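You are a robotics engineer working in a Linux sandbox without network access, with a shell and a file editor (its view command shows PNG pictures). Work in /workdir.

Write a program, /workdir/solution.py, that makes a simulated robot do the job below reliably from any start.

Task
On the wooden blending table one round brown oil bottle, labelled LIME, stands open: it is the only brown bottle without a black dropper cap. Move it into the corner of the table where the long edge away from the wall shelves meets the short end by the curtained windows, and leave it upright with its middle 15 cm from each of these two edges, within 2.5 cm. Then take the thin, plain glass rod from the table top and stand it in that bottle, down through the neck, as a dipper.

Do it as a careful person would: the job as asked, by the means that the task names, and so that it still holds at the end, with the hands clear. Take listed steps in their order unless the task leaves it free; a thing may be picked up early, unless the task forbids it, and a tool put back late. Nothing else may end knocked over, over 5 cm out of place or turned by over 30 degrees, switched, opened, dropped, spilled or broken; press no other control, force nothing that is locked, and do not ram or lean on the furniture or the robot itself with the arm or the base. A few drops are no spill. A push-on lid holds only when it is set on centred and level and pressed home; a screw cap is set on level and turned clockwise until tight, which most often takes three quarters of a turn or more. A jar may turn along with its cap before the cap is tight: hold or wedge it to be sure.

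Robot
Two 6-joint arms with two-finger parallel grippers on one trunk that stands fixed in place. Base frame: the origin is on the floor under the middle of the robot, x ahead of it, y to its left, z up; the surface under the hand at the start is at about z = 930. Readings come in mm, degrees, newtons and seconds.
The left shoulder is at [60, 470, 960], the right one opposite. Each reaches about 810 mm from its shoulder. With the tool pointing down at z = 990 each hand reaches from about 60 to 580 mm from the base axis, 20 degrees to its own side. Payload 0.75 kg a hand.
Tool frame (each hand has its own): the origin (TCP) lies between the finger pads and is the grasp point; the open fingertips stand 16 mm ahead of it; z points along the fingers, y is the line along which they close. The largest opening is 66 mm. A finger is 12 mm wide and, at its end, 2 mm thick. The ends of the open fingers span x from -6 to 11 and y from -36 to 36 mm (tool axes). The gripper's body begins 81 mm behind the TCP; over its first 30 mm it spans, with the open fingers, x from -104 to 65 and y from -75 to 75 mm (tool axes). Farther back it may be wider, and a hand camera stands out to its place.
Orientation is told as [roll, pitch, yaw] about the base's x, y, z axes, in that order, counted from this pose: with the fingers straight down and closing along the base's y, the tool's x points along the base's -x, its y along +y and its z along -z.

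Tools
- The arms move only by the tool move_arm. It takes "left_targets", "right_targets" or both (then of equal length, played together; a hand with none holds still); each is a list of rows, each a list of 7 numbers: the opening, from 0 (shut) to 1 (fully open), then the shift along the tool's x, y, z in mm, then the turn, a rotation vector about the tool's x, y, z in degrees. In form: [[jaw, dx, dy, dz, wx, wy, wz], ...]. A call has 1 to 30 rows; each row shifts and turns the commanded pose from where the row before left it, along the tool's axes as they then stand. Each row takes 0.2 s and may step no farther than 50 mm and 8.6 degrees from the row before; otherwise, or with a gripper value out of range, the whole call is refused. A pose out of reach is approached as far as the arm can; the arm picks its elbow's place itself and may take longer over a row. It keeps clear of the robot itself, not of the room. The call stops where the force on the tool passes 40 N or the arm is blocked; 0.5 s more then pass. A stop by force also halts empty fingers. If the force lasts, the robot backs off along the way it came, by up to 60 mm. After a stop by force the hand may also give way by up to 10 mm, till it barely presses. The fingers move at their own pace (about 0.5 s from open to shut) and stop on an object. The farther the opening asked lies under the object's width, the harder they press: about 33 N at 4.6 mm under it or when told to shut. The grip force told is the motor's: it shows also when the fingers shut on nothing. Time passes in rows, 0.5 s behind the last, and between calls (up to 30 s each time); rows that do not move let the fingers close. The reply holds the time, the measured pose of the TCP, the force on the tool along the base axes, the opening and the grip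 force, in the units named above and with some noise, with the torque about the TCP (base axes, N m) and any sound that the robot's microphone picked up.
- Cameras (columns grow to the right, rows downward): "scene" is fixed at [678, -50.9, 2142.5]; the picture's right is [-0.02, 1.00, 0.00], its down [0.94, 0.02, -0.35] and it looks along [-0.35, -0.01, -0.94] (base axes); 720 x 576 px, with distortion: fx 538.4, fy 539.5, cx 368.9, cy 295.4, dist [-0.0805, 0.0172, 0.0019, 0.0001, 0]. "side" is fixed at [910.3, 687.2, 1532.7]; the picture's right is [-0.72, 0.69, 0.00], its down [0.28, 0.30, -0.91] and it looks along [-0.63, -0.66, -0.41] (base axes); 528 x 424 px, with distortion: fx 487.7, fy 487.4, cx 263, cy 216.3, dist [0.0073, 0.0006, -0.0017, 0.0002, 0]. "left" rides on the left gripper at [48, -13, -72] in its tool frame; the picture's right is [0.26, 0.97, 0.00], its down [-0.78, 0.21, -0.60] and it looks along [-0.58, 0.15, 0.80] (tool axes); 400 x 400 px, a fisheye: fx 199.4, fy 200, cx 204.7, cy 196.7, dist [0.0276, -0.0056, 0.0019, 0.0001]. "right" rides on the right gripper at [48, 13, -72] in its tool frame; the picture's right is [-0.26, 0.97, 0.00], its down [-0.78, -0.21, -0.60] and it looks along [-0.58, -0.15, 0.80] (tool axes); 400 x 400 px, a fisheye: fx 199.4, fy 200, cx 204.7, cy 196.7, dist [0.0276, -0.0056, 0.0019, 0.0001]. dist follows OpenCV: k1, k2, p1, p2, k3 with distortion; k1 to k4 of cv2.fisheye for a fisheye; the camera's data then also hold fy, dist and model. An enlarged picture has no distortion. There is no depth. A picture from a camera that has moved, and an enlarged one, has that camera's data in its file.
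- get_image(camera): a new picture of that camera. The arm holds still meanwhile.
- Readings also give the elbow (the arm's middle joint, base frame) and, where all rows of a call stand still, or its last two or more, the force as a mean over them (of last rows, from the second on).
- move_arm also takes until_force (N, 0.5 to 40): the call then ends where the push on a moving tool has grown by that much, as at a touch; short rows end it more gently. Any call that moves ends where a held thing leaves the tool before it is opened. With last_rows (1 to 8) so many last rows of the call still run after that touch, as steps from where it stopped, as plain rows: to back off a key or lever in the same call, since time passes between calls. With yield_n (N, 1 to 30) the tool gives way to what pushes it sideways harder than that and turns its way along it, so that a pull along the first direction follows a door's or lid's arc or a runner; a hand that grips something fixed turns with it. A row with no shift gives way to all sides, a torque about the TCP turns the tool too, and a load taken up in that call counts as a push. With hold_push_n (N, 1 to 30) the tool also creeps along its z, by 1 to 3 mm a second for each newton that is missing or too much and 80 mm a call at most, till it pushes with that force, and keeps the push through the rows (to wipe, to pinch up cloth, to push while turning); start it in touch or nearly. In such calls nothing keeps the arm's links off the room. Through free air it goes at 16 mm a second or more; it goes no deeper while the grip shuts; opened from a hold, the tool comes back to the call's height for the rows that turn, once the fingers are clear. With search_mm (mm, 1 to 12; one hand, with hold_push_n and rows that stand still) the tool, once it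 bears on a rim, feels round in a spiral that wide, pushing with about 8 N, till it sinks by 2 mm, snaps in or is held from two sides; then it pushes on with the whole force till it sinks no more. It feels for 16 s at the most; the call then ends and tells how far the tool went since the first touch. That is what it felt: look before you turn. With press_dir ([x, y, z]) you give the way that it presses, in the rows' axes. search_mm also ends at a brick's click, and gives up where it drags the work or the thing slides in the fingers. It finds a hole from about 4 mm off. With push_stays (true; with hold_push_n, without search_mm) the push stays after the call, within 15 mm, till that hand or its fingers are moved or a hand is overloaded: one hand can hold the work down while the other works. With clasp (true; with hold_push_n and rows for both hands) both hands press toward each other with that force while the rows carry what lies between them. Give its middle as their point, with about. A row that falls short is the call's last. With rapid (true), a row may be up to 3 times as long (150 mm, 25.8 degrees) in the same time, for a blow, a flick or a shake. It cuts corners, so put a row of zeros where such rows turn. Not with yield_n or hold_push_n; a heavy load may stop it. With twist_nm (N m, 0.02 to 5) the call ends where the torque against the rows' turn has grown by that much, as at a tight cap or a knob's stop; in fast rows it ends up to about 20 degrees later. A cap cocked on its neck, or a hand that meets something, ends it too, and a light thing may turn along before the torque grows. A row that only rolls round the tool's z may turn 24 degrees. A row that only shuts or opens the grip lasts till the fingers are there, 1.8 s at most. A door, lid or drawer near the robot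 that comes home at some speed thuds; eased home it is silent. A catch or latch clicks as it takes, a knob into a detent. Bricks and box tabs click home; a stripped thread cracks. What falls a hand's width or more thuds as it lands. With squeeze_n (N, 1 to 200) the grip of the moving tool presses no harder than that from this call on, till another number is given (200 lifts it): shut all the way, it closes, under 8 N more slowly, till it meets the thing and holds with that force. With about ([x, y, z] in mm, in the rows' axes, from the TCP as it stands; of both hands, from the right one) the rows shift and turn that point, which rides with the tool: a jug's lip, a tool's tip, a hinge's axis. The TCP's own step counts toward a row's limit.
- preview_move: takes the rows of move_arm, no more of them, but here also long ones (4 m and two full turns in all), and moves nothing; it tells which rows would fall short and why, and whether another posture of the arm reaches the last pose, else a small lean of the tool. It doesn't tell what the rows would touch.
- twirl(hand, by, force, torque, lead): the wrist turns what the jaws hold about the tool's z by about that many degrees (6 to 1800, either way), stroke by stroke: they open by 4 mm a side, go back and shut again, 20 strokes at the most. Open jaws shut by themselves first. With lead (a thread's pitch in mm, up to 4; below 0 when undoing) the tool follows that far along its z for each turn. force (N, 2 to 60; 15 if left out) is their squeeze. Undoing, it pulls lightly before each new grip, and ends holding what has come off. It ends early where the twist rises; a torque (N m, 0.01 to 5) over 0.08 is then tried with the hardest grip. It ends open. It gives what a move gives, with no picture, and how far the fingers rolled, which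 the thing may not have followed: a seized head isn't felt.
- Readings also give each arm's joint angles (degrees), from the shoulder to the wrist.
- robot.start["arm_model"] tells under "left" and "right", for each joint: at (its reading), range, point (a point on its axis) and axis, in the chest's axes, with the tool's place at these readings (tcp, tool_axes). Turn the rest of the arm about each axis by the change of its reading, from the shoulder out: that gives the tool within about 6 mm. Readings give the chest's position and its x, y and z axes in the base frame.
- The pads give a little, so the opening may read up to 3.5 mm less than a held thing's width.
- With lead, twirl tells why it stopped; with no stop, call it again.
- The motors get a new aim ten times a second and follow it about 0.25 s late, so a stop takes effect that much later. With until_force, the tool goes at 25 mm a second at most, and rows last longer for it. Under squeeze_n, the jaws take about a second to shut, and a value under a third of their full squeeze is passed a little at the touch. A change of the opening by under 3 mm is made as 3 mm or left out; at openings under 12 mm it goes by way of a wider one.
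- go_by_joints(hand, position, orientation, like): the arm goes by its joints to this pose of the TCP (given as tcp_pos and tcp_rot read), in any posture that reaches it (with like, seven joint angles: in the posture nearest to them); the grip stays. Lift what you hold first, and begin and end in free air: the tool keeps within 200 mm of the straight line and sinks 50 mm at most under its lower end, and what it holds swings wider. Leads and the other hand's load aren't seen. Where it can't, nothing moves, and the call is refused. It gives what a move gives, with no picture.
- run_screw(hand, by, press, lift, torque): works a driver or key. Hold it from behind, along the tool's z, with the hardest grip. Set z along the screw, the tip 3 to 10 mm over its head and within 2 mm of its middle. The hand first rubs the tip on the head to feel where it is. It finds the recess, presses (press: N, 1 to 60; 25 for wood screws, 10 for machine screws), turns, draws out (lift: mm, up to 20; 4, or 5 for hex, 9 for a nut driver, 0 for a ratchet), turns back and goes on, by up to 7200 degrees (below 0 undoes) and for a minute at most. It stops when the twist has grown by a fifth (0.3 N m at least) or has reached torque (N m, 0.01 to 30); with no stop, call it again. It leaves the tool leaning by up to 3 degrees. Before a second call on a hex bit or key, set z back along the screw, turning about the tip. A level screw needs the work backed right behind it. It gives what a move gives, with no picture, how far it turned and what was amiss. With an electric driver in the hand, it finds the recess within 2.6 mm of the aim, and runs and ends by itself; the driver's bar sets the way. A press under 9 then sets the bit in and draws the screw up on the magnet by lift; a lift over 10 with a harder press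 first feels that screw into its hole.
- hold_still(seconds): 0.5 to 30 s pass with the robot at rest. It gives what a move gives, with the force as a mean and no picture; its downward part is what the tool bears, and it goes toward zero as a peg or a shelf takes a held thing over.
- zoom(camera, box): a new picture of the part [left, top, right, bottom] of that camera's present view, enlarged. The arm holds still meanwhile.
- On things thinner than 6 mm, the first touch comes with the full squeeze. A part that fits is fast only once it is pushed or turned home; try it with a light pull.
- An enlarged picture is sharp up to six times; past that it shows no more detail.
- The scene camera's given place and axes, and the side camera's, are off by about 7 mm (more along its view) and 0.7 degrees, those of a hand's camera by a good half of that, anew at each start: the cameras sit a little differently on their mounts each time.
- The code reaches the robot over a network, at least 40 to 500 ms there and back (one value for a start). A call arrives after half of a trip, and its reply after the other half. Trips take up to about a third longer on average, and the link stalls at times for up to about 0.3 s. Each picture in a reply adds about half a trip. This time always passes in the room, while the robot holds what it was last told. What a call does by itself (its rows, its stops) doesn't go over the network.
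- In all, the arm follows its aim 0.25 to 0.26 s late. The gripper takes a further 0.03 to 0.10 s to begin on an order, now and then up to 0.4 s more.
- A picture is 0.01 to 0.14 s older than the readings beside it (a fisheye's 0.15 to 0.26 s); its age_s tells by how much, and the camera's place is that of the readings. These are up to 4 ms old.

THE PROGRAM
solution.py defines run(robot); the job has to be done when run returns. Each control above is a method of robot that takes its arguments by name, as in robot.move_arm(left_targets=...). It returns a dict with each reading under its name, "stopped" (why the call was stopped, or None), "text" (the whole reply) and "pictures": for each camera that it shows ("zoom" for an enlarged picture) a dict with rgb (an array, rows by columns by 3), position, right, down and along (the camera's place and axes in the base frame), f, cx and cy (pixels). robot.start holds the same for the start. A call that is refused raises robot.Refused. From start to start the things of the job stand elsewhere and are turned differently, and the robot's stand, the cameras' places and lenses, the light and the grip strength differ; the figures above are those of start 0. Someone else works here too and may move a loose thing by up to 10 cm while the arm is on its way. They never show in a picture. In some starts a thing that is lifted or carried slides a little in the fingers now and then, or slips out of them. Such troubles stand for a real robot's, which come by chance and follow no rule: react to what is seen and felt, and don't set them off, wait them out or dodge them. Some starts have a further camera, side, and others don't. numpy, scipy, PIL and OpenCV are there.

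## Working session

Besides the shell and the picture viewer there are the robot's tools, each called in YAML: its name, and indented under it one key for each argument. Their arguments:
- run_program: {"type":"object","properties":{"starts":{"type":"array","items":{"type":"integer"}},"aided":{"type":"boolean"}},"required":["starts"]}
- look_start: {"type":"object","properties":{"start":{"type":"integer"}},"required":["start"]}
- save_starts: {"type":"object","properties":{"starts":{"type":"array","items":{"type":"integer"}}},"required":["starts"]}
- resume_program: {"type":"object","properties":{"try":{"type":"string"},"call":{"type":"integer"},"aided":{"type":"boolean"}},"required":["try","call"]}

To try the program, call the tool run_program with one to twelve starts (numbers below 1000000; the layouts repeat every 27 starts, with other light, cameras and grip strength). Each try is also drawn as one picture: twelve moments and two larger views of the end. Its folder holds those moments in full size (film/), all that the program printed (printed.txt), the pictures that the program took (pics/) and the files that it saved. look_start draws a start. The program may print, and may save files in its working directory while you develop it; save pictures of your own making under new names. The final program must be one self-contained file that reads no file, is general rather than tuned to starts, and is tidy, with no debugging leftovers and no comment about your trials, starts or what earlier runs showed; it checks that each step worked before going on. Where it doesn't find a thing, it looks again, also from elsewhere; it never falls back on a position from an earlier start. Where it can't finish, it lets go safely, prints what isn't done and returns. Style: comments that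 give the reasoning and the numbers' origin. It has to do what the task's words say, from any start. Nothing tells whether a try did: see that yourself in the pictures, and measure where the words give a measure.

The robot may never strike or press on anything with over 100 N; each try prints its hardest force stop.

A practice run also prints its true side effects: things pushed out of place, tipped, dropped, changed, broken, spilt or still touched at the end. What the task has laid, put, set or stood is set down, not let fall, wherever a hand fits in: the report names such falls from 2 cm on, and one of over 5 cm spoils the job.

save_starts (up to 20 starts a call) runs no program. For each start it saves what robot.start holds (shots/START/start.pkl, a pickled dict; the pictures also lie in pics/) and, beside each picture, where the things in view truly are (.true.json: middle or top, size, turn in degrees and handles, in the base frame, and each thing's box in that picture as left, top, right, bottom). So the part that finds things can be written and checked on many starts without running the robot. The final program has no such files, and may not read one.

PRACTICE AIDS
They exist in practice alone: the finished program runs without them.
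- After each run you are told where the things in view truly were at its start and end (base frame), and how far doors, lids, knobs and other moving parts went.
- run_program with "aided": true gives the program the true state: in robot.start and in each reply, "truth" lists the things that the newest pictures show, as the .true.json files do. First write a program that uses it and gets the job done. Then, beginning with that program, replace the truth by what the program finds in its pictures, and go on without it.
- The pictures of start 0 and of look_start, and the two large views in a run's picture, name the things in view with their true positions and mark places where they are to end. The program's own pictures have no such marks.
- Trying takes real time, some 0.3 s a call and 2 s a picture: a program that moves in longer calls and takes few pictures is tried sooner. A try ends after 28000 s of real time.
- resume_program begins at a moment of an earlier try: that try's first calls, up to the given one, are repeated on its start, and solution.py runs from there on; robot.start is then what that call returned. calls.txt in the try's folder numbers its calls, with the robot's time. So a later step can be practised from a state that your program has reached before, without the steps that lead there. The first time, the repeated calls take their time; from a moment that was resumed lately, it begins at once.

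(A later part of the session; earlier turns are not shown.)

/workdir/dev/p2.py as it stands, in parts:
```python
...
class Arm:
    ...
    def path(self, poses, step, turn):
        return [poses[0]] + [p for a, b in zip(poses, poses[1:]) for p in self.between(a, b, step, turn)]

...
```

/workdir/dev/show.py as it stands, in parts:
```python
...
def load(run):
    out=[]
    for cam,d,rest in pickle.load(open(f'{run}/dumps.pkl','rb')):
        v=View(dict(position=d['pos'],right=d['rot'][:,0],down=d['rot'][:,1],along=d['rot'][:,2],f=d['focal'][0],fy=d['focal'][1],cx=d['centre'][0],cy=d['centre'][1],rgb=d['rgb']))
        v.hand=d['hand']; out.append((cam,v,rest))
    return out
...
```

```bash
cd /workdir && sed -n 1,400p dev/p3.py
```

```text
# ---------------------------------------------------------------- the job

SAFE_Z = TABLE_Z + FLOOR + ROD_LENGTH + 53      # a sagging hand still clears the standing rod
BOTTLE_GRIP = 44.0      # grip height: on the straight wall, just over the centre of mass
CARRY = 16.0            # carried low, a bottle that slips has not far to go
GRIP_AT = 118.0         # from the rod's tip: the fingers end 30 mm over the neck
HOVER = 35.0            # the rod's tip over the rim: twice what the arm may sag while it settles
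ROD_TILTS = (5, 10, 15, 20, 25)     # leaning the fingers gives the reach that the rod may need
PAD = np.array([sum(TIP_X) / 2, 0, TIP_Z])      # the middle of the fingertips' ends
HOLD = PAD - 2 * UP     # where the rod's axis passes when it is pinched off the table


class Job:
    def __init__(self, robot):
        self.robot = robot
        self.arms = [Arm(robot, "right"), Arm(robot, "left")]
        self.grain = GrainMap()
        self.fixed = {}         # each fixed camera's view at the start, with its place corrected
        self.corner = self.normals = self.goal = self.on_table = None
        self.distance = np.full(GRID.shape[:2], 1e3)
        self.bottle = self.rod = None

    def other(self, arm):
        return self.arms[arm is self.arms[0]]

    # ------------------------------------------------------------ getting about

    def clearance(self, poses, points, bottle=False):
        """The least room between these tool points and the things on the table."""
        world = np.concatenate([p + points @ axes.T for p, axes in poses])
        height = world[:, 2] - TABLE_Z
        # Over its shoulder, at 80, a capped bottle is 9 mm slimmer.
        room = np.maximum(at_cells(self.distance, world) + 9 * (height > 80), height - CAPPED)
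        if bottle:
            room = np.minimum(room, np.maximum(norm((world - self.bottle)[:, :2]) - 23, height - MOUTH))
        return room.min()

    @staticmethod
    def overhead(arm, pose):
        """A pose over this one at the safe height; the fingers rise if that is needed to reach it."""
        position = np.r_[pose[0][:2], max(pose[0][2], SAFE_Z)]
        for extra in range(0, 61, 10):
            high = position, turned(extra * heading(arm.radial(position) - 90)) @ pose[1]
            if arm.slack(high) > 0:
                break
        return high

    def travel(self, arm, pose):
        """Go over all that stands on the table."""
        arm.move(self.overhead(arm, arm.pose), self.overhead(arm, pose), pose, step=40)

    def park(self, arm):
        """Take an empty hand out of the way and open it."""
        rest = arm.shoulder + [170, 0, 200] + arm.shift
        if norm(arm.pose[0] - rest) > 30:
            self.travel(arm, (rest, arm.turn @ DOWN))
        if arm.jaw < 1:
            arm.set_opening(FULL_OPENING)

    # ------------------------------------------------------------ looking

    def enlarge(self, camera, view, points):
        """An enlarged picture of the part of a standing camera's view that holds the points."""
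        pixels, seen = view.project(points)
        size = np.array(view.rgb.shape[1::-1])
        low, high = np.clip(pixels.min(0), 0, size), np.clip(pixels.max(0), 0, size)
        if not seen.any() or min(high - low) < 12:
            return None
        box = [float(value) for value in (*low, *high)]
        close = View(self.robot.zoom(camera=camera, box=box)["pictures"]["zoom"])
        close.pos, close.rot, close.hand = view.pos, view.rot, view.hand
        return close

    def fixed_views(self, *regions):
        views = [self.enlarge(name, view, region) for name, view in self.fixed.items() for region in regions]
        return [view for view in views if view is not None]

    def table_views(self):
        """The table's front in two halves, from the fixed cameras."""
        return self.fixed_views(*(lattice(np.linspace(200, 700, 3), np.linspace(y, y + 550, 3), [TABLE_Z, TABLE_Z + CAPPED])
                                  for y in (-550, -50)))

    def tour(self, arm, poses):
        """Pictures from these poses, for the map as well."""
        self.park(self.other(arm))
        views, view = [], None
        for pose in poses:
            self.travel(arm, pose)
            view = arm.look(self.grain)
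            if view is not None:
                self.grain.add(view)
                views.append(view)
        if view is not None and not arm.calibrated:
            arm.calibrate(views)
        return views

    def survey(self):
        """Look over the table from all cameras; each hand looks ahead, along the table, and down."""
        for arm in self.arms:
            self.park(arm)
        views = self.table_views()
        stations = {"right": [((300, -400), 35, 30), ((500, -330), 85, 30), ((280, -150), 10, 30), ((350, -200), 0, 5)],
                    "left": [((300, 50), -20, 30), ((490, 150), -85, 30), ((330, 270), 0, 0)]}
        for arm in self.arms:
            views += self.tour(arm, [(np.array([*place, SAFE_Z]) + arm.shift, aim(yaw, tilt))
                                     for place, yaw, tilt in stations[arm.name]])
        return views

    def look_round(self, point, yaws=(-50, 0, 50)):
        """Close views of a place from several sides, by the nearer hand."""
        arm = min(self.arms, key=lambda a: norm(a.shoulder - point))
        poses = []
        for yaw in arm.radial(point) + np.array(yaws):
            options = [arm.viewpoint(point + 60 * UP, yaw, slope, distance)
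                       for slope, distance in ((50, 230), (40, 260), (30, 330))]
            poses += [pose for pose in options if arm.slack(pose) > 0 and pose[0][2] >= SAFE_Z - 20][:1]
        return self.tour(arm, poses)

    def learn_table(self):
        """Map the grain, place all cameras on it and find the corner. Returns the views."""
        pictures = self.robot.start["pictures"]
        self.fixed["scene"] = View(pictures["scene"])
        for arm in self.arms:
            self.park(arm)
        for view in [self.fixed["scene"], *self.table_views()]:
            self.grain.add(view)
        if "side" in pictures:
            side = View(pictures["side"])
            if self.grain.locate(side, doubt_deg=1, doubt_mm=15):
                self.fixed["side"] = side
        views = []
        for _ in range(2):
            views += self.survey()
            found = find_corner(views)
            if found is not None and all(arm.calibrated for arm in self.arms):
                self.corner, self.normals = found
                self.goal = self.corner + np.linalg.lstsq(self.normals, [INSET, INSET])[0]
                self.on_table = self.inset(GRID) > 5
                note("corner", np.round(self.corner, 1), np.round([bearing(n) for n in self.normals], 1))
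                return views
        raise Trouble("the table's corner or the hands' fingertips were not made out")

    def inset(self, points):
        return ((points - self.corner) @ self.normals.T).min(-1)

    def find_bottle(self, views):
        """Find the open bottle and what stands round it; look closer while it is in doubt."""
        views = list(views)
        for attempt in range(4):
            found = bottle_candidates(views, self.on_table)
            note("candidates", [(round(float(s), 2), np.round(p[:2])) for s, p in found])
            (score, foot), (second, _) = found[:2]
            # Capped bottles and the shadows between them score up to about 0.25.
            if score > max(0.4, 2.5 * second):
                self.bottle = fit_bottle(views, foot, reach=8)[0]
                self.distance = obstacle_distance(views, self.inset(GRID) > 45, self.bottle)
                return
            if attempt < 3:
                views += self.look_round(found[attempt][1])
        raise Trouble("no open bottle was seen standing on the table")

    def find_rod(self, views):
        """Find the lying rod; a true one scores 0.3 or more, bare wood about nothing."""
        views = list(views)
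        for attempt in range(3):
            middle, yaw, score = find_lying_rod(views, self.inset(GRID) > 10)
            note("rod", np.round(middle, 1), yaw, score)
            if score > 0.15:
                self.rod = middle, yaw
                return
            if attempt < 2:
                views += self.look_round(self.rod[0] if self.rod and not attempt else middle)
        raise Trouble("the rod was not seen on the table")

    def check_place(self, arm):
        view = arm.look(self.grain)
        if view is None:
            raise Trouble(f"the {arm.name} hand's camera did not make out the table")
        return view

    # ------------------------------------------------------------ the bottle

    @staticmethod
    def bottle_grip(foot, yaw, tilt, distance=0.0):
        """The pose that holds the bottle, or one this far back on the way to it."""
        axes = aim(yaw, tilt)
        return foot + BOTTLE_GRIP * UP - PAD[0] * axes[:, 0] - distance * aim(yaw, tilt / 2)[:, 2], axes

    def best_bottle_grip(self, arm, foot, tilt):
        """(merit, yaw) of the grip with the most room round the hand and in the arm."""
        options = []
        for offset in span(75, 15):
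            yaw = arm.radial(foot) + offset
            grip, hover = (self.bottle_grip(foot, yaw, tilt, distance) for distance in (0, 120))
            path = arm.path([self.overhead(arm, hover), hover, grip], step=20, turn=15)
            slack = min(map(arm.slack, path))
            if slack > 0:
                room = self.clearance(path, hand_points(FULL_OPENING))
                options.append((min(room, 25) - 0.25 * max(0, 30 - slack) - 0.03 * abs(offset), yaw))
        return max(options, default=(-np.inf, None))

    def best_route(self, arm, start, end):
        """The poses of a low way between two grips: straight, or out of the crowd first."""
        rim = [[*(23 * heading(yaw))[:2], z] for yaw in range(0, 360, 30) for z in (-BOTTLE_GRIP, 10)]
        points = np.vstack([hand_points(46), (rim + PAD[0] * start[1][:, 0]) @ start[1]])
        start, end = raised(start, CARRY), raised(end, CARRY)
        routes = [[start, end]] + [[start, (start[0] + length * heading(yaw), start[1]), end]
                                   for length in (60, 130) for yaw in range(0, 360, 20)]
        options = []
        for route in routes:
            path = arm.path(route, step=12, turn=7)
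            if min(map(arm.slack, path[::3])) > 0 and self.inset(route[1][0]) > 60:
                length = sum(norm(b[0] - a[0]) for a, b in zip(route, route[1:]))
                # The start itself may be tight; what counts is the room gained on leaving it.
                room = self.clearance(path[2:], points)
                options.append((min(room, 35) - 0.03 * length, room, route))
        _, room, route = max(options, key=lambda option: option[0], default=(0, -np.inf, None))
        note("route", round(room, 1), route and [np.round(p[0]) for p in route])
        if room < 0:
            # Hemmed in: over the others, then.
            route = [raised(pose, CAPPED + 10) for pose in (start, end)] + [end]
        return route

    def plan_carry(self, destination):
        """(merit, arm, tilt, yaw at the bottle, yaw at the destination), the best there is."""
        plans = []
        for arm in self.arms:
            # Past 55 degrees the hand's camera comes too near the table.
            for tilt in (5, 15, 25, 35, 45, 55):
                pick, pick_yaw = self.best_bottle_grip(arm, self.bottle, tilt)
                place, place_yaw = self.best_bottle_grip(arm, destination, tilt)
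                plans.append((min(pick, place) - 0.04 * abs(tilt - 25), arm, tilt, pick_yaw, place_yaw))
        return max(plans, key=lambda plan: plan[0])

    def free_spots(self):
        """Roomy places on the table, those best reached by both arms first."""
        cells = GRID[::10, ::10][((self.distance > 110) & (self.inset(GRID) > 95))[::10, ::10]]
        return cells[np.argsort(np.max([norm(cells - arm.shoulder) for arm in self.arms], 0))]

    def rod_distance(self, point):
        middle, yaw = self.rod
        along = np.clip((point - middle) @ heading(yaw), -ROD_LENGTH / 2, ROD_LENGTH / 2)
        return norm((point - middle - along * heading(yaw))[:2])

    def move_bottle(self):
        """Carry the bottle to the goal, or to where the other arm can take it on."""
        destination, plan = self.goal, self.plan_carry(self.goal)
        if plan[0] < 10:
            spots = [spot for spot in self.free_spots() if norm(spot - self.bottle) > 60 and self.rod_distance(spot) > 70]
            relay = self.plan_carry(spots[0]) if spots else plan
            if relay[0] > plan[0] + 3:
                destination, plan = spots[0], relay
        merit, arm, tilt, pick_yaw, place_yaw = plan
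        note("carry", arm.name, "merit", round(merit, 1), "tilt", tilt, pick_yaw, place_yaw, np.round(self.bottle, 1), "to", np.round(destination, 1))
        if merit < -3:
            raise Trouble("no hand has room to take the bottle")
        self.park(self.other(arm))
        self.reach_for_bottle(arm, pick_yaw, tilt)
        grip = arm.pose
        place = self.bottle_grip(destination, place_yaw, tilt)
        place[0][2] = grip[0][2]
        route = self.best_route(arm, grip, place)
        try:
            arm.set_opening(0, rows=6)
            note("gripped", arm.width, np.round(arm.pose[0] - grip[0], 1))
            if not arm.holds(46):
                raise Trouble(f"the fingers closed to {arm.width} mm, not on the bottle")
            arm.settle(route[0], level=6, upright=5, step=8)
            arm.move(*route[1:], step=18)
            arm.look(self.grain)
            if norm((arm.pose[0] - place[0])[:2]) > 4:
                arm.move((np.r_[place[0][:2], arm.pose[0][2]], place[1]))
        finally:
            if arm.holds(46):
                arm.lower(place)
            note("placed", np.round(arm.pose[0] - place[0], 1), arm.width)
            arm.set_opening(FULL_OPENING)
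            position, axes = arm.pose
            arm.try_move((position - 120 * unit(axes[:, 2] - UP), axes), step=15)
        self.bottle = self.see_bottle(arm, destination, reach=24)

    def see_bottle(self, arm, foot, reach):
        seen, contrast = fit_bottle([self.check_place(arm)], foot, reach)
        note("bottle seen", np.round(seen, 1), np.round(seen - foot, 1), contrast)
        if contrast[0] < 0.28:      # it is 0.4 with other bottles behind it, 0.7 before bare wood
            raise Trouble("the bottle does not stand where it was expected")
        return seen

    def reach_for_bottle(self, arm, yaw, tilt):
        """Come down on the bottle in stages, finding it anew at each: it may have been moved."""
        self.travel(arm, self.bottle_grip(self.bottle, yaw, tilt, 120))
        self.bottle = self.see_bottle(arm, self.bottle, reach=24)
        arm.move(self.bottle_grip(self.bottle, yaw, tilt, 70), step=12)
        self.bottle = self.see_bottle(arm, self.bottle, reach=12)
        arm.settle(self.bottle_grip(self.bottle, yaw, tilt, 45), level=3, upright=12)
        arm.move(self.bottle_grip(self.bottle, yaw, tilt, 12), step=10)
        arm.settle(self.bottle_grip(self.bottle, yaw, tilt), level=3, upright=8)

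    # ------------------------------------------------------------ taking the rod

    @staticmethod
    def rod_grip(middle, yaw, tilt):
        """The pose with the fingertips on the table, beside the rod's end that lies toward yaw."""
        axes = aim(yaw, tilt)
        spot = np.r_[middle[:2], TABLE_Z] + (GRIP_AT - ROD_LENGTH / 2) * heading(yaw)
        lowest = (TIP_X[1] - PAD[0]) * np.sin(np.radians(tilt))
        return spot + lowest * UP - axes @ PAD, axes

    def dipping_poses(self, arm, tilt, side):
        """Poses that hold a rod, taken at this tilt, upright: well over the bottle, and in it.
        The fingers point this far to the side of the arm's plane."""
        axes = aim(arm.radial(self.bottle) + side, 90 + tilt)
        return [(self.bottle + (height + GRIP_AT) * UP - axes @ HOLD, axes) for height in (MOUTH + HOVER, FLOOR)]

    def merit(self, arm, poses):
        """Room in the arm and round the hand; more than 25 mm is of no further use."""
        return min(*map(arm.slack, poses), self.clearance(poses, hand_points(30)), 25)

    def plan_take(self, arm, tilt, middle, yaw):
        """(merit, yaw) of the better grip on a lying rod; the white handle is to end on top."""
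        grips = {flip: self.rod_grip(middle, yaw + flip, tilt) for flip in (0, 180)}
        return max((self.merit(arm, [grip, raised(grip, 50)]) - 15 * (flip > 0), yaw + flip) for flip, grip in grips.items())

    def plan_rod(self, middle, yaw):
        """(merit, arm, tilt, yaw, side) for the arm that best takes the rod there and dips it."""
        plans = []
        for arm in self.arms:
            for tilt in ROD_TILTS:
                take, grip_yaw = self.plan_take(arm, tilt, middle, yaw)
                least_turn = (grip_yaw - arm.radial(middle) + 180) % 360 - 180
                dip, side = max((self.merit(arm, self.dipping_poses(arm, tilt, side)) - 0.02 * abs(side - least_turn), side)
                                for side in span(60, 5))
                plans.append((min(take, dip) - 0.2 * abs(tilt - 10), arm, tilt, grip_yaw, side))
        return max(plans, key=lambda plan: plan[0])

    def pass_rod(self):
        """No arm reaches both the rod and the bottle: lay the rod where one does."""
        takes = [(*self.plan_take(arm, tilt, *self.rod), arm, tilt) for arm in self.arms for tilt in (*ROD_TILTS, 35, 45)]
        merit, yaw, arm, tilt = max(takes, key=lambda take: take[0] - 0.1 * take[3])
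        ahead = bearing(self.normals[0])
        for spot in self.free_spots()[:25] if merit > -3 else ():
            place = self.rod_grip(spot, ahead, tilt)
            if (norm(spot - self.bottle) > 160 and self.merit(arm, [place, raised(place, 50)]) > 5
                    and self.plan_rod(spot, ahead)[0] > 8):
                note("pass rod", arm.name, yaw, tilt, spot)
                self.take_rod(arm, yaw, tilt)
                self.rod = spot + ROD_RADIUS * UP, ahead
                self.lay_rod(arm, place)
                return
        raise Trouble("no arm reaches both the rod and the bottle")

    def take_rod(self, arm, yaw, tilt):
        """Pinch the rod off the table, finding it anew on the way down. Returns the grip's pose."""
        self.park(self.other(arm))
        arm.set_opening(FULL_OPENING)
        middle = self.rod[0]
        self.travel(arm, raised(self.rod_grip(middle - 25 * heading(yaw), yaw, tilt), 90))
        middle, yaw = self.see_rod(arm, middle, yaw)
        grip = self.rod_grip(middle, yaw, tilt)
        arm.move(raised(grip, 35), step=12)
        # From this near the rod's ends are out of sight; only its place across counts.
        across = heading(yaw + 90)
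        middle = middle + across * ((self.see_rod(arm, middle, yaw)[0] - middle) @ across)
        grip = self.rod_grip(middle, yaw, tilt)
        arm.set_opening(26)
        arm.settle(raised(grip, 22), level=2, upright=12)
        arm.lower(grip, steer=True)
        arm.set_opening(0)
        note("gripped", arm.width, np.round(arm.pose[0] - grip[0], 1), arm.reply[arm.name + "_grip_force"])
        try:
            arm.settle(raised(grip, 25), level=8, upright=12, step=8)
        finally:
            if not arm.holds(2 * ROD_RADIUS):
                raise Trouble(f"the fingers closed to {arm.width} mm, not on the rod")
        return grip

    def see_rod(self, arm, middle, yaw):
        seen, seen_yaw, score = fit_lying_rod([self.check_place(arm)], middle, yaw, reach=14, swing=5)
        note("rod seen", np.round(seen - middle, 1), seen_yaw, score)
        if score < 0.12:
            raise Trouble("the rod does not lie where it was seen")
        return seen, yaw + (seen_yaw - yaw + 90) % 180 - 90

    def lay_rod(self, arm, place):
        try:
            self.travel(arm, raised(place, 50))
            arm.look(self.grain)
        finally:
            if arm.holds(2 * ROD_RADIUS):
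                arm.lower(place, steer=True)
            arm.set_opening(26)
            arm.try_move(raised(arm.pose, 60), step=10)

    # ------------------------------------------------------------ dipping it

    def stand_rod(self):
        """Take the rod, turn it upright and stand it in the bottle."""
        if self.plan_rod(*self.rod)[0] < -3:
```

```bash
cd /workdir && sed -n 400,600p dev/p3.py; cat dev/dbg.py; cat brief.py; cat last.sh; cat mk.sh; ls; ls dev
```

```text
        if self.plan_rod(*self.rod)[0] < -3:
            self.pass_rod()
        merit, arm, tilt, yaw, side = self.plan_rod(*self.rod)
        note("rod plan", merit, arm.name, yaw, tilt, side)
        grip = self.take_rod(arm, yaw, tilt)
        axis = heading(bearing(grip[1][:, 2])) @ grip[1]
        over, inside = self.dipping_poses(arm, tilt, side)
        # The hand turns level where the hanging rod clears all bottles. Bent 30 degrees
        # aside, the wrist goes round its straight position, which it cannot cross.
        radial = arm.radial(grip[0])
        turning = np.r_[arm.shoulder[:2], TABLE_Z + CAPPED + GRIP_AT + 30] + 500 * heading(radial)
        way = [self.overhead(arm, grip),
               *((turning, arm.turn @ aim(radial + np.copysign(30, side), tilt)) for tilt in (45, 95)),
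               (over[0] + 30 * UP - 70 * heading(arm.radial(self.bottle)), over[1])]
        watch = Watch(self, arm, [over, inside])
        try:
            arm.move(*way, over, step=25)
            note("upright", arm.width, arm.reply[arm.name + "_joint angles"])
            self.feed_rod(arm, watch, (HOLD - GRIP_AT * axis, axis))
            arm.set_opening(50)
            position, axes = arm.pose
            arm.move((position - 70 * heading(bearing(axes[:, 2])), axes), step=12)
            watch.check_standing()
        finally:
            watch.leave()
            position, axes = arm.pose
            # Straight up first, in case the rod is still held in the neck; then back as it came.
            nearest = np.argmin([norm(p - position) + 3 * norm(rotvec(a.T @ axes)) for p, a in way])
            arm.move((np.r_[position[:2], max(position[2], over[0][2])], axes), *way[nearest::-1], step=20)
            if arm.holds(2 * ROD_RADIUS):
                self.lay_rod(arm, grip)

    def feed_rod(self, arm, watch, rod):
        """Bring the rod, given as its tip and axis in the tool frame, down to the bottle's floor."""
        def pose_for(height):
            axes = arm.pose[1]
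            axes = turned(np.degrees(np.cross(axes @ rod[1], UP))) @ axes
            return self.bottle + height * UP - axes @ rod[0], axes

        def tip():
            return arm.pose[0] + arm.pose[1] @ rod[0] - self.bottle

        def descend(height):
            # In short steps, each of which also takes out the level error.
            for _ in range(40):
                if tip()[2] < height + 2:
                    return
                arm.move(pose_for(max(tip()[2] - 6, height - 1)))
                note("  descend", np.round(tip(), 1), arm.force)
            raise Trouble("the rod does not go down")

        rod = watch.measure(rod, doubt=14)
        for _ in range(4):
            arm.settle(pose_for(MOUTH + HOVER - 5), level=2, upright=14)
            rod = watch.measure(rod, doubt=5)
            descend(MOUTH + 10)
            rod = watch.measure(rod, doubt=3)
            # The neck leaves 4.5 mm all round; keep 2 for the errors still to come.
            if norm(tip()[:2]) < 2.5:
                break
        else:
            raise Trouble("the rod's tip could not be brought over the neck")
        for height in (MOUTH - 20, MOUTH - 55):
            descend(height)
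            rod = watch.measure(rod, doubt=3)
        descend(FLOOR + 1)

    # ------------------------------------------------------------ all of it

    def is_at_goal(self):
        return norm(self.bottle - self.goal) < 14       # of the 25 allowed; the rest is for the corner's error

    def do(self):
        """Whatever goes wrong, empty the hands, look at everything afresh and go on from there."""
        views = self.learn_table()
        for attempt in range(8):
            try:
                self.find_bottle(views)
                self.find_rod(views)
                for _ in range(3):
                    if not self.is_at_goal():
                        self.move_bottle()
                if not self.is_at_goal():
                    raise Trouble("the bottle is not in the corner")
                self.stand_rod()
                return
            except Trouble as trouble:
                note("TROUBLE", trouble)
                if attempt == 7:
                    raise
                print("Looking again:", trouble)
                views = self.survey()


class Watch:
    """The cameras' watch on the rod that one hand holds over the bottle. The free hand looks
    from stations round the bottle, known by the yaw of their view."""

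    def __init__(self, job, holder, poses):
        self.job, self.holder, self.arm = job, holder, job.other(holder)
        self.mouth = job.bottle + MOUTH * UP
        self.station = self.view = None
        self.stations = {}
        taken = np.vstack([holder.volume(pose) for pose in poses])
        for yaw in self.arm.radial(job.bottle) + span(60, 10):
            facing = 50 < (yaw - bearing(poses[0][1][:, 2])) % 360 < 310
            for slope, distance in ((38, 270), (35, 310), (28, 380), (24, 440)):
                pose = self.arm.viewpoint(self.mouth + 25 * UP, yaw, slope, distance)
                points = self.arm.volume(pose)
                # The curtains hang about 250 mm past the table's end.
                along, inward = ((points - job.corner) @ job.normals.T).T
                if (facing and self.arm.slack(pose) > 0 and norm(points[:, None] - taken).min() > 60
                        and (inward[along > 50] > -190).all()):
                    self.stations[yaw] = pose
                    break
        note("stations", np.round(list(self.stations)))

    def go(self, yaw):
        """Round the bottle from station to station, which keeps clear of the other hand."""
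        if self.station is None:
            self.station = self.entry = min(self.stations, key=lambda a: abs(a - self.arm.radial(self.mouth)))
            self.job.travel(self.arm, self.stations[self.entry])
        way = sorted((a for a in self.stations if min(yaw, self.station) <= a <= max(yaw, self.station)),
                     key=lambda a: abs(a - self.station))
        self.station = yaw
        self.arm.move(*(self.stations[a] for a in way))

    def leave(self):
        if self.station is not None:
            self.go(self.entry)
            self.job.park(self.arm)

    def sight(self, camera, view, tip, axis, reach, free):
        """One camera's sight of the rod, corrected by where that picture has the bottle's neck."""
        close = view and self.job.enlarge(camera, view, self.mouth + lattice([-35, 35], [-35, 35], [-30, 110]))
        if close is None:
            return None
        foot, contrast = fit_bottle([close], self.job.bottle, reach=10, lowest=55)
        close.pos = close.pos + self.job.bottle - foot
        found = sight_rod(close, tip, axis, reach, self.mouth, free) if contrast[0] > 0.3 else None
        note("  sight", camera, np.round(foot - self.job.bottle, 1), np.round(contrast, 2), None if found is None else (round(float(found[3]), 2), found[2] is not None))
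        dump(camera, close, tip, axis, reach, self.mouth, found, free)
        return found and (close.pos, found)

    def locate(self, tip, axis, doubt, free):
        """The rod's tip and axis, seen from enough sides to be good to a millimetre."""
        # From nearly overhead a rod is too short in the picture.
        sights = [self.sight(name, view, tip, axis, 2 * doubt, free) for name, view in self.job.fixed.items()
                  if unit(view.pos - self.mouth)[2] < 0.9]
        unused = set(self.stations)
        for _ in range(5):
            if self.station in unused:
                unused.remove(self.station)
                sights.append(self.sight(self.arm.name, self.view, tip, axis, 2 * doubt, free))
            sights = [sight for sight in sights if sight]
            seen_tip, seen_axis, spread, worst = triangulate_rod(sights, tip, axis, doubt, self.mouth)
            values, vectors = np.linalg.eigh(spread)
            note("  rod", np.round(seen_tip - self.job.bottle, 1), np.round(seen_axis, 3), "was", np.round(tip - self.job.bottle, 1), "sd", np.round(np.sqrt(np.diag(spread)), 2), "worst", round(worst, 1))
            if len(sights) > 1 and values[1] < 1.0 ** 2 and self.station is not None:
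                return seen_tip, seen_axis
            if not unused:
                break
            # Next look across the direction that is known least.
            self.go(min(unused, key=lambda yaw: abs(heading(yaw)[:2] @ vectors[:, 1])))
            self.view = self.arm.look(self.job.grain)
        raise Trouble("the rod and the bottle's neck were not seen from two sides")

    def measure(self, rod, doubt):
        """The held rod's tip and axis in the tool frame, as the cameras show them."""
        position, axes = self.holder.pose
        tip, axis = self.locate(position + axes @ rod[0], axes @ rod[1], doubt, free=GRIP_AT - 12)
        return (tip - position) @ axes, axis @ axes

    def check_standing(self):
        """The rod, let go, has to rise out of the neck; it may lean by up to 15 degrees."""
        tip, axis = self.locate(self.job.bottle + FLOOR * UP, UP, doubt=12, free=ROD_LENGTH - 22)
        off = norm(tip + axis * (self.mouth[2] - tip[2]) / axis[2] - self.mouth)
        note("STANDING", round(off, 1))
        if off > 8:
            raise Trouble("the rod does not stand in the neck")


def run(robot):
    try:
        job = Job(robot)
        job.do()
        for arm in job.arms:
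            job.park(arm)
    except Trouble as trouble:
        print("Not done:", trouble)


import pickle, time, traceback, re
_log=open('log.txt','w'); _dumps=[]; _t=[0,0]; _calls=[]
np.set_printoptions(suppress=True,precision=2,linewidth=200,legacy='1.25')
def note(*what): print(f'{_t[0]:6.1f} #{_t[1]}',*what,file=_log,flush=True)
def dump(camera,view,*rest): _dumps.append((camera,dict(vars(view),rgb=view.rgb.astype(np.uint8),wood=None,table=None,glass=None),rest))
class _Spy:
    def __init__(s,r): s._r=r; s.start=r.start; s.Refused=r.Refused
    def __getattr__(s,k):
        f=getattr(s._r,k)
        def g(**kw):
            r=f(**kw); _t[0]=r.get('t',_t[0]); _t[1]+=1
            _calls.append((k,kw,{a:b for a,b in r.items() if a!='pictures'}))
            if r.get('stopped'): note('   !! stopped',r['stopped'])
            if k in('move_arm','hold_still'):
                odd=[l for l in r.get('text','').splitlines() if l.strip() and not re.match(r'(t|left_.*?|right_.*?|chest .*?|.* joints allow .*?):',l)]
                if odd: note('   >>',' | '.join(odd)[:400])
            return r
        return g
_run=run
def run(robot):
    t=time.time()
    try: _run(_Spy(robot))
    except Exception: note(traceback.format_exc()); print('CRASH',traceback.format_exc()[-200:])
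    note('real',round(time.time()-t)); pickle.dump(_dumps,open('dumps.pkl','wb')); pickle.dump(_calls,open('calls.pkl','wb'))
import sys,glob,re
pre=sys.argv[1] if len(sys.argv)>1 else sorted(glob.glob('runs/*'))[-1].split('/')[1][:3]
for d in sorted(glob.glob(f'runs/{pre}_*'),key=lambda d:int(d.split('start')[1])):
    try: L=open(d+'/log.txt').read().splitlines()
    except: print(d,'no log'); continue
    print('==',d,L[-1].strip())
    for l in L:
        if re.search(r'TROUBLE|!!|>>|failed|STANDING|carry|rod plan|pass rod|Error|camera .* None|gripped|placed',l): print('  ',re.sub(r'(\.\d)\d+',r'\1',l.strip())[:190])
    w=[float(l.split('worst')[1]) for l in L if 'worst' in l]
    ds=[[float(x) for x in re.search(r'descend \[(.*?)\]',l)[1].split()] for l in L if 'descend' in l]
    lat=[round((a*a+b*b)**.5,1) for a,b,z in ds if z<103]
    print('   worst',max(w,default=None),'sights none',sum('sight' in l and 'None' in l for l in L),'/',sum(' sight ' in l for l in L),'max lat',max(lat,default=None),'end z',ds[-1][2] if ds else None)
#!/bin/sh
# last.sh START PATTERN : log of the newest run of that start from PATTERN on
sed -n "/$2/,\$p" $(ls -d runs/*_start$1 | tail -1)/log.txt | cut -c1-${3:-200}
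cat dev/p1.py dev/p2.py dev/p3.py dev/dbg.py > solution.py; python3 -m py_compile solution.py
__pycache__
brief.py
dev
last.sh
mk.sh
pics
runs
shots
solution.py
start0
summ.py
v
cam.py
dbg.py
e1.py
e2.py
fr.py
getv.py
lib0.py
load.py
p1.py
p2.py
p3.py
prep.py
probe1.py
probe2.py
reg.py
show.py
t1.py
t10.py
t11.py
t2.py
t3.py
t4.py
t5.py
t6.py
t7.py
t8.py
t9.py
views.pkl
```

```bash
cd /workdir && for s in 0 3 4 16 20; do echo "== $s"; grep -E "descend|lower|  rod \[" runs/013_start$s/log.txt | cut -c1-110 | awk '{$1="";print}' | sed 's/was.*//' | tr -s ' ' | paste -sd'|' | cut -c1-2600; done; python3 -c "
import json
t=json.load(open('shots/0/pics/000_scene.true.json')) if __import__('os').path.exists('shots/0/pics/000_scene.true.json') else None
print(t if t else __import__('os').listdir('shots/0'))" | cut -c1-1500
```

```text
== 0
 #48 lower [ 1.7 0.6 22.9] 0 [ 3.1 -9.6 1. ]| #49 lower [ 2. 0.6 22.5] 8 [ 0.2 -3.7 3.4]| #50 lower [ 2.2 0.7 16.5] 0 [-0.2 -3.1 4.6]| #51 lower [2.6 0.8 7.7] 0 [-0.8 -2.9 4.6]| #52 lower [2.8 1. 0.7] 0 [-0.5 -2.2 4.1]| #53 lower [3.3 0.6 0.5] 4 [-1.2 -1.7 8.3]| #54 lower [ 4. -0.1 0.1] 8 [ 0.5 -1. 9.7]| #55 lower [ 4.8 -0.7 -0.4] 12 [ 0.2 -1.5 14.1]| #71 lower [ 0. -0.9 15.5] 0 [1.6 1.8 6.4]| #72 lower [1.1 0.5 6.8] 0 [3.4 3.4 5.8]| #73 lower [ 0. -0.3 0.4] 0 [2. 2.1 6.8]| #74 lower [ 0.1 -0.2 -3.2] 0 [1.4 2.2 7. ]| #75 lower [ 0.5 0.1 -4.2] 0 [ 6.2 6.5 14.9]| #76 lower [ 0.5 0. -4.2] 4 [ 4. 6.6 19.4]| #77 lower [ 0.5 0.5 -4.2] 8 [ 2.4 4.7 21.9]| #78 lower [ 0.5 0.6 -4.2] 12 [ 1.2 3. 28.1]| #85 rod [ -0.8 -8.2 150.4] [-0.04 0.01 1. ] | #90 rod [ 0.5 -6.8 151.5] [-0.03 0.02 1. ] | #93 rod [ -0.1 2.1 127.8] [ 0. -0.01 1. ] | #94 descend [ -1. 1.9 118.2] [2.4 7.8 4.5]| #95 descend [ 0.2 0.2 111.8] [1.1 8.6 6.2]| #96 descend [ 0.6 -0.3 106.7]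 [2.1 6.1 5.4]| #97 descend [ 0.1 -0.6 102.4] [1.8 7.3 5. ]| #99 rod [ 0.8 -0.7 101.5] [-0.01 -0. 1. ] | #100 descend [ 0.5 -0.4 98.3] [-1.6 -0.6 3.4]| #101 descend [ 0.1 -0.6 88.9] [1.4 6.4 4.7]| #102 descend [-0.1 -0.2 85.7] [1.8 5.7 6.5]| #103 descend [ 0.3 0.1 79.7] [2.1 5.1 6.5]| #104 descend [ 0.3 -0. 73.3] [2.3 5.3 5.9]| #106 rod [-0. 0.3 73.3] [0. 0. 1.] | #107 descend [-0.4 -0.8 67.6] [2.3 5.8 5.9]| #108 descend [ 0.4 -0.6 59.8] [-0.5 -2.9 3.3]| #109 descend [ 0.5 0.6 53.7] [ 0.4 -2.2 4. ]| #110 descend [-0.1 0.5 49.5] [2.9 4.5 4.9]| #111 descend [-0.3 0.1 43.6] [1.2 5.6 4.9]| #112 descend [-0.8 0.7 36.6] [1.5 5.5 5.2]| #114 rod [-0. 0.5 36.6] [-0.01 0. 1. ] | #115 descend [-0.5 0.5 31.5] [1.5 4.2 6.1]| #116 descend [-0.5 0.2 24.1] [0.1 0.8 3.6]| #117 descend [ 0.7 -0.5 18.4] [1.2 2.4 4.9]| #118 descend [ 1.3 -0.5 11.9] [-0.2 1.7 5.5]| #119 descend [ 1.4 -0.6 7. ] [0.7 2.5 4.3]| #123 rod [-1.6 2.1 7.1] [ 0.03 -0.03 1. ] 
== 3
 #47 lower [ 0.4 -0.2 5.5] 0 [ 9.8 -10.8 1.3]| #48 lower [1. 0.9 3.1] 0 [ 8. -8.6 2.1]| #49 lower [1.4 0.7 2.1] 0 [ 4.1 -4.6 3.5]| #50 lower [2. 0.5 1.5] 4 [ 3.4 -3.8 5.1]| #51 lower [ 2. 1. -0.4] 0 [ 1.4 -2.6 7.5]| #52 lower [ 2.3 0.7 -1.5] 0 [ 1.5 -1.7 8.5]| #53 lower [ 2.9 -0.2 -2.1] 4 [ 0.3 -1.3 10.3]| #54 lower [ 3.3 -0.8 -2.6] 8 [ 1.5 -3.6 15.4]| #55 lower [ 4.1 -1.3 -3. ] 12 [ 0.9 -1.4 18.9]| #72 lower [-0. 0.4 13. ] 0 [2.8 2.4 5.1]| #73 lower [-0.5 -0.4 7.4] 0 [0.3 0. 4.9]| #74 lower [-0.6 -0.1 4.8] 0 [-3.8 -3. 12.6]| #75 lower [-0.5 0.2 4.8] 5 [-1.6 -0.8 21.2]| #76 lower [-0.4 0.4 4.9] 10 [-10.5 -10. 20.9]| #77 lower [-0.4 0.4 4.9] 15 [-14. -12.8 24. ]| #78 lower [-0.3 0.4 4.8] 20 [-17.5 -14.8 28.1]| #87 rod [ -5.1 5.7 151.7] [-0.03 -0. 1. ] | #92 rod [ -9.4 4.1 144.9] [-0. 0.01 1. ] | #99 rod [ -1.2 -2.3 112. ] [0.02 0.02 1. ] | #100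 descend [ -0.6 -0.1 111. ] [ 7.6 20.8 -0.4]| #101 descend [ -0.2 1.1 112.4] [ 5.1 15.7 2.2]| #102 descend [ -0. -0.9 111.2] [ 2.9 11. 1.1]| #103 descend [ -0.4 -0.3 108.9] [ 3. 10.9 3.9]| #104 descend [ -0.1 -1.1 107.3] [0.6 3.3 2.9]| #105 descend [ -0.4 -0.3 107.1] [0.6 0.3 5.2]| #106 descend [ -0.2 -1. 103. ] [0.2 0.1 4.8]| #109 rod [ -0.2 -1.3 101.8] [0.01 0. 1. ] | #110 descend [ 0.8 -1.2 96.4] [1.5 2.1 4.8]| #111 descend [ 1. 0.6 89.8] [ 1.6 -0.2 3.9]| #112 descend [ 0.1 -0.5 83.1] [1.5 3. 5.1]| #113 descend [-0.6 1.4 77.7] [1. 2.9 5.4]| #114 descend [-0.8 0.3 71.6] [1.6 3.7 5.4]| #117 rod [-1.2 -0.1 71.6] [ 0. -0.01 1. ] | #118 descend [-0.7 0.2 66. ] [0.6 3.2 4.4]| #119 descend [-0.8 0. 59.7] [1.7 3.3 6. ]| #120 descend [-0. -0.8 54.5] [0.9 2.1 6. ]| #121 descend [ 0.4 0.5 47.4] [-0.4 0.2 4.1]| #122 descend [ 1.2 -0.1 41.8] [1.4 1.9 4.6]| #123 descend [ 1. -1.2 36.3] [-0.1 -0.7 4.5]| #126 rod [ 3. -5.6 36.7] [-0.01 0.05 1. ] | #127 descend [ 0.7 -0.9 31.4] [1.7 0.6 4.4]| #128 descend [ 0.6 0.7 22.7] [ 0.1 -3.2 3.9]| #129 descend [ 0.2 0.9 20. ] [1.8 2.5 4.6]| #130 descend [-0.4 -0.5 14.4] [1.7 2.9 4.1]| #131 descend [-0.7 0.1 6.2] [1.2 3.4 4.6]| #136 rod [-1.2 0.4 7. ] [-0.01 0.02 1. ] 
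== 4
 #49 lower [ 0.2 1.6 35.8] 0 [1.9 3.3 5.5]| #50 lower [ 0.8 2. 27.1] 0 [2.1 3.5 6.4]| #51 lower [ 1.3 2.6 19.3] 0 [2.2 3.4 6.6]| #52 lower [ 1. 2.3 10.6] 0 [1.6 2. 5.1]| #53 lower [0.7 2. 3. ] 0 [2.7 3.9 6.2]| #54 lower [1.1 2.2 1.9] 0 [2.1 2.1 7.4]| #55 lower [1.4 2.7 1.6] 4 [3.6 6.5 8.8]| #56 lower [1.8 3.4 1.1] 8 [ 4.5 5.5 11. ]| #57 lower [2. 3.9 0.6] 12 [ 6.2 6.2 13.2]| #81 lower [-0.4 1.2 19. ] 0 [11.8 -7.1 1.5]| #82 lower [-0.6 0.9 17.2] 0 [ 7.6 -4.1 2.7]| #83 lower [-0.8 0.9 14.4] 0 [ 3.7 -2.4 4.5]| #84 lower [-0.8 0.8 9.4] 0 [ 2.3 -0.5 5.9]| #85 lower [-1.5 1.1 1.2] 0 [ 2.1 -1. 5.9]| #86 lower [-1.1 0.9 0.7] 4 [0.1 0.4 8. ]| #87 lower [-0.8 0.3 0.3] 8 [-1.3 0.6 8.6]| #88 lower [-0.2 -0.1 -0.3] 12 [ 0.9 -0.4 11.3]| #105 lower [-0.2 -0.8 7.4] 0 [10.3 8.2 5.1]| #106 lower [ 0.3 -0.1 0.3] 0 [13.9 11.4 11. ]| #107 lower [ 0.2 -0. 0.4] 4 [13.3 11.3 11. ]| #108 lower [0.2 0.1 0.4] 8 [11.2 10.2 14.1]| #109 lower [ 0.1 -0. 0.5] 12 [10.3 10.1 16.3]| #115 rod [ 17.9 -9.8 126.8] [-0.05 0.04 1. ] | #120 rod [ 18.3 -9. 127.2] [-0.05 0.04 1. ] | #126 rod [ -0.6 0. 124.7] [-0. -0. 1.] | #127 descend [ 0.6 0.2 131.3] [13.6 19.5 1.6]| #128 descend [ -0.1 -0.5 128.3] [ 8.8 11.9 -2.7]| #129 descend [ 0.5 -1.2 128. ] [ 3.4 4.7 -2.1]| #130 descend [ 0.9 -1.2 124.4] [12.3 15.5 3.7]| #131 descend [ -0.8 -0.3 124.2] [ 7.7 12.2 3.1]| #132 descend [ -1.1 0.3 124.7] [-4.4 -5.3 1.9]| #133 descend [ -0.6 -0.1 123.4] [3.6 4.6 4.5]| #134 descend [ -1.5 -0.4 117.4] [-1.7 -1.9 5. ]| #135 descend [ -0.3 0.3 111.9] [2.5 4.9 6.6]| #136 descend [ 0.7 0.5 106.9] [3.9 5.3 5.4]| #137 descend [-0. -0.5 97. ] [6.7 7.8 6.1]| #139 rod [-0.8 -0.1 95.2] [ 0.03 -0.01 1. ] | #140 descend [ 0.8 -0.7 92.4] [5. 5.5 5.9]| #141 descend [ 0.8 -0.6 88.1] [3.4 5.6 6.7]| #142 descend [ 0.1 0.4 79.1] [ 0.1 -0.2 5.3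]| #143 descend [-0.3 0.3 74. ] [2.1 2.6 5.9]| #145 rod [-0.6 0.7 74. ] [ 0.01 -0. 1. ] | #146 descend [-1.5 -0. 68.1] [3.2 5.9 5.6]| #147 descend [-0.7 -0.1 63. ] [0.9 1.9 6. ]| #148 descend [-0. 1.3 52.4] [ -7.5 -10.2 3.2]| #149 descend [-0.1 1. 50.8] [3. 6.3 6. ]| #150 descend [ 0.7 0.4 45.7] [2.3 4.3 5.9]| #151 descend [ 0.1 -0.8 39.8] [4. 5.1 6.1]| #153 rod [ 0.5 -1. 39.8] [ 0. -0. 1.] | #154 descend [ 1.4 -1.4 29.3] [-4.9 -7. 5. ]| #155 descend [ 0.7 0.5 27.4] [3.9 3.7 5.8]| #156 descend [ 1.1 0.1 21.1] [ 1.3 -0.3 5.4]| #157 descend [-0.5 -0.5 15.3] [4.7 5.2 5.7]| #158 descend [-0.8 -0.7 8.1] [-1.3 -2.9 5.2]| #162 rod [ 1. -1.4 7. ] [0.01 0.04 1. ] 
== 16
 #50 lower [ 2. -0.3 41.6] 0 [4.1 1.9 5.1]| #51 lower [ 2.4 0.1 33.5] 0 [3.5 2.4 4.2]| #52 lower [ 2.1 0.1 25.3] 0 [3.1 1.9 4.6]| #53 lower [ 2.6 1.1 18.1] 0 [2.9 1.6 5.5]| #54 lower [2.6 1.6 9.7] 0 [3.6 2. 5.3]| #55 lower [2.4 1.5 1.8] 0 [2. 0.6 4. ]| #56 lower [ 2.7 2.6 -0.5] 0 [4. 3.7 7.1]| #57 lower [ 2.7 2.9 -0.7] 4 [5. 4.1 7.5]| #58 lower [ 2.7 3.4 -0.7] 8 [ 4.2 2.5 10.8]| #59 lower [ 2.8 3.6 -0.9] 12 [ 4.5 2.6 11.9]| #75 lower [-0.1 1. 13.6] 0 [1.8 1.8 6.7]| #76 lower [-0.3 1.2 5.7] 0 [0.4 2.6 6.9]| #77 lower [-0.4 1. 0.8] 0 [ 2.1 4.1 14.7]| #78 lower [-0.4 1. 0.7] 4 [ 0. 2.9 17.5]| #79 lower [-0.3 1.2 0.6] 8 [-2.4 1.4 22.8]| #80 lower [-0.3 1.2 0.5] 12 [-3.6 0.2 30.6]| #88 rod [ 7.3 -14.9 135.5] [0. 0.06 1. ] | #93 rod [ 8.5 -14.8 149.3] [-0.01 0.08 1. ] | #98 rod [ 0.4 0.5 120.3] [ 0.01 -0.02 1. ] | #99 descend [ -0.5 -0.4 115.9] [1.8 3. 5.8]| #100 descend [ -0.5 0.5 108.8] [ 1.4 -0.5 3.6]| #101 descend [ -0.9 0.2 104.2] [1.3 2.9 5.7]| #104 rod [ -1.1 -0.6 104. ] [0.01 0.01 1. ] | #105 descend [-0.2 -0.1 97.7] [1.7 2.8 5.9]| #106 descend [-0.4 -0.7 91.7] [0.8 1.8 6. ]| #107 descend [ 0.8 0.8 86.1] [0.9 3.3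 5.5]| #108 descend [ 1.5 0.7 80.7] [0.2 2.3 5.1]| #109 descend [ 0.7 -1.3 73.3] [ 0.3 -0.4 3.9]| #112 rod [ 0.1 -1.8 73.3] [0.01 0.01 1. ] | #113 descend [-1.2 -0.4 66.9] [ 0.5 -1.8 3.8]| #114 descend [-0.6 2.1 63.1] [0.8 4.1 5.6]| #115 descend [ 0.6 -0. 57. ] [0.3 1.1 3.8]| #116 descend [-0.2 0.2 50.4] [0.8 3.2 6.2]| #117 descend [-0.2 -0.3 43.5] [-0.2 3.1 5.6]| #118 descend [ 0.1 -0.9 37.7] [1.1 3.5 5.6]| #121 rod [-1.7 -2.1 37.7] [0.03 0.01 1. ] | #122 descend [ 0.3 -0.1 31.8] [1.6 3.4 4.5]| #123 descend [ 1. -1.5 27. ] [1.5 3.3 5.7]| #124 descend [ 0.5 0.6 19. ] [0.2 1.7 4.8]| #125 descend [ 0.4 0.3 15.8] [0.9 4.1 6.9]| #126 descend [ 0.5 0.8 16. ] [-0.5 -3.4 9.3]| #127 descend [ 0.5 0.9 15.9] [ 0.8 4.5 10.3]| #128 descend [ 0.4 1. 15.8] [ 1.1 5.9 11.4]| #129 descend [ 0.1 1.4 15.8] [ 0.8 7.9 13.3]| #130 descend [ 0.1 1.1 15.8] [ 0. -1.2 16.5]| #131 descend [ 0.1 1.1 15.8] [-0.7 2.9 19.4]| #132 descend [ 0.2 1.4 15.8] [-0.4 2.4 21.1]| #133 descend [ 0.2 1.5 15.7] [ 4.3 14.1 25. ]| #134 descend [ 0.1 0.9 14.9] [ 2.2 9.8 27.1]| #135 descend [-0.5 0.3 12.6] [ 2. 9.2 26.8]| #136 descend [-1.6 0. 11.7] [ 0.8 1.5 30. ]| #137 descend [-1.3 -0. 10.6] [-2.9 -7.1 31.1]| #138 descend [-0.4 -0.4 5.3] [-3.9 -6.5 31.8]| #143 rod [3. 2. 2.4] [-0.06 -0.04 1. ] 
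== 20
 #49 lower [ 0.9 3. 24.1] 8 [ 5.6 -7. 2. ]| #50 lower [ 0.6 3.7 22. ] 0 [ 2.2 -3.9 4.9]| #51 lower [ 0.1 4. 15.2] 0 [ 0.5 -3.3 4.9]| #52 lower [0.5 3.9 7.2] 0 [ 0.7 -3.1 4.7]| #53 lower [1.3 3.3 2. ] 0 [ 0.8 -1.9 7.9]| #54 lower [1.8 2.9 1.9] 4 [-0.1 -1.5 9.5]| #55 lower [2.3 2.7 1.6] 8 [ 0.9 -4.1 11.4]| #56 lower [3.1 2. 1.1] 12 [ 1.4 -1.9 15.5]| #72 lower [ 0.9 -0.7 17.4] 0 [2.6 2.6 7.2]| #73 lower [0.7 0.7 8.6] 0 [2.8 3.1 7.1]| #74 lower [-0.7 1.2 0.8] 0 [2.4 3.9 7.2]| #75 lower [-0.5 1.5 0.6] 4 [ 8.1 9.7 17.6]| #76 lower [-0.5 1.5 0.5] 8 [ 5.4 8.6 19.6]| #77 lower [-0.5 1.5 0.5] 12 [ 4.7 7.6 22.1]| #83 rod [ 1.5 1.1 124.4] [0.01 0.01 1. ] | #88 rod [ 0.5 9.7 124.5] [ 0.01 -0. 1. ] | #93 rod [ 7.7 10.6 119.6] [-0.02 -0.01 1. ] | #97 rod [ -0.3 -1.2 124.2] [-0. -0. 1.] | #102 rod [ -0.2 -2. 125.2] [-0. -0.01 1. ] | #103 descend [ -0.8 -4. 129.2] [ -4.9 -12.3 -6.1]| #104 descend [ -2.1 -1.3 143.3] [-10.5 -25.5 -1.3]| #105 descend [ -1.2 0.6 138.7] [ -6.5 -20.4 3.1]| #106 descend [ 0. 1.1 136.1] [0.8 7.1 5.5]| #107 descend [ -0. 1.6 129.1] [1.2 6.4 4.1]| #108 descend [ 0.8 -0.2 117.4] [ 4.1 11.5 3.5]| #109 descend [ 1.8 -1.1 104. ] [ 7. 17.3 2. ]| #111 rod [ 1.7 -0.7 104. ] [0.01 0.02 1. ] | #116 rod [ 1.4 -0.7 104.1] [0.01 0.02 1. ] | #117 descend [-0.1 0. 93.7] [11.4 20.1 2.3]| #118 descend [-0.4 0. 89.9] [ 9.3 17.1 2.5]| #119 descend [ 0.3 -0.4 84.9] [3.2 5.1 0.1]| #120 descend [ 0.8 0.2 86.5] [ 7.7 11.6 4.6]| #121 descend [-0.8 0.1 83.6] [5.9 8.9 1.6]| #122 descend [-0.7 -0.1 82.4] [3.6 7. 5.6]| #123 descend [-0.9 -0.3 78. ] [-1.4 -0.3 5.6]| #124 descend [-1.1 1. 72.6] [3.6 4.4 6.2]| #126 rod [-0.5 1.1 72.6] [-0. 0. 1.] | #131 rod [-0.5 1.1 72.6] [-0. 0. 1.] | #132 descend [-0.3 0.6 65. ] [1.3 3.5 5.3]| #133 descend [-0. -0.1 60.5] [2.9 4.7 6.6]| #134 descend [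 0.1 -0.6 55.1] [1.7 4.4 4.9]| #135 descend [ 0.2 -0.6 47.8] [-0.2 0. 5.3]| #136 descend [ 0.4 -0.1 42.2] [3.1 4.9 6.1]| #137 descend [ 0.3 -0. 37.9] [2.5 6. 6.5]| #139 rod [-5.4 -0.6 38.4] [0.06 0.01 1. ] | #140 descend [ 0.1 0.5 32.5] [3.5 5.4 5.6]| #141 descend [-0.9 0.3 24.5] [-0.4 1.8 5.2]| #142 descend [-0.5 0.2 17.8] [-0.5 -1.5 5.7]| #143 descend [ 0.9 0.1 13.1] [-0.8 -0.3 4.9]| #144 descend [ 1.1 -0. 7. ] [0.3 0.4 5.7]| #148 rod [5.4 0.2 7.5] [-0.1 -0.01 0.99] | #153 rod [6.3 0.1 5.2] [-0.1 -0.01 0.99] | #157 rod [ 6.7 0.2 -9.7] [-0.09 -0.01 1. ] 
{'time_s': 0.0, 'things': [{'name': 'dropper bottle', 'centre': [469.0, -37.0, 977.0], 'size': [46.0, 46.0, 93.0], 'yaw': -71.0, 'tilt': 0, 'foot_top_z': [930.0, 1023.0], 'box': [372, 380, 394, 406]}, {'name': 'blending table left end', 'top': [360.0, -250.0, 930.0], 'size': [840.0, 200.0], 'yaw': -90.0}, {'name': 'glass rod', 'centre': [340.0, -150.0, 933.0], 'size': [6.0, 6.0, 160.0], 'yaw': -90.0, 'tilt': 90, 'foot_top_z': [930.0, 936.0], 'box': [332, 305, 338, 373]}, {'name': 'dropper cap', 'centre': [420.0, -350.0, 985.0], 'size': [28.0, 28.0, 110.0], 'yaw': -90.0, 'tilt': 0, 'foot_top_z': [930.0, 1040.0], 'box': [232, 356, 247, 371]}, {'name': 'dropper cap', 'centre': [562.0, -393.0, 1004.0], 'size': [28.0, 28.0, 110.0], 'yaw': -43.0, 'tilt': 0, 'foot_top_z': [949.0, 1059.0], 'box': [200, 420, 217, 435]}, {'name': 'dropper cap', 'centre': [576.0, -455.0, 1004.0], 'size': [28.0, 28.0, 110.0], 'yaw': 167.0, 'tilt': 0, 'foot_top_z': [949.0, 1059.0], 'box': [169, 427, 187, 442]}, {'name': 'dropper cap', 'centre': [568.0, -344.0, 1004.0], 'size': [28.0, 28.0, 110.0], 'yaw': -133.0, 'tilt': 0, 'foot_top_z': [949.0, 1059.0], 'box': [224, 425, 240, 440]}, {'name': 'dropper bottle', 'centre': [562.0, -393.0, 977.0], 'size':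 [46.0, 46.0, 93.0], 'yaw': -43.0, 'tilt': 0, 'foot_top_z': [930.0, 1023.0], 'box': [202, 419, 228, 443]}, {'name': 'dropper bottle', 'centre': [576.0, -455.0, 977.0], 'size': [46.0, 46.0, 93.0], 'yaw': 167.0, 'tilt': 0, 'foot_top_z': [930.0, 1023.0], 'box': [
```

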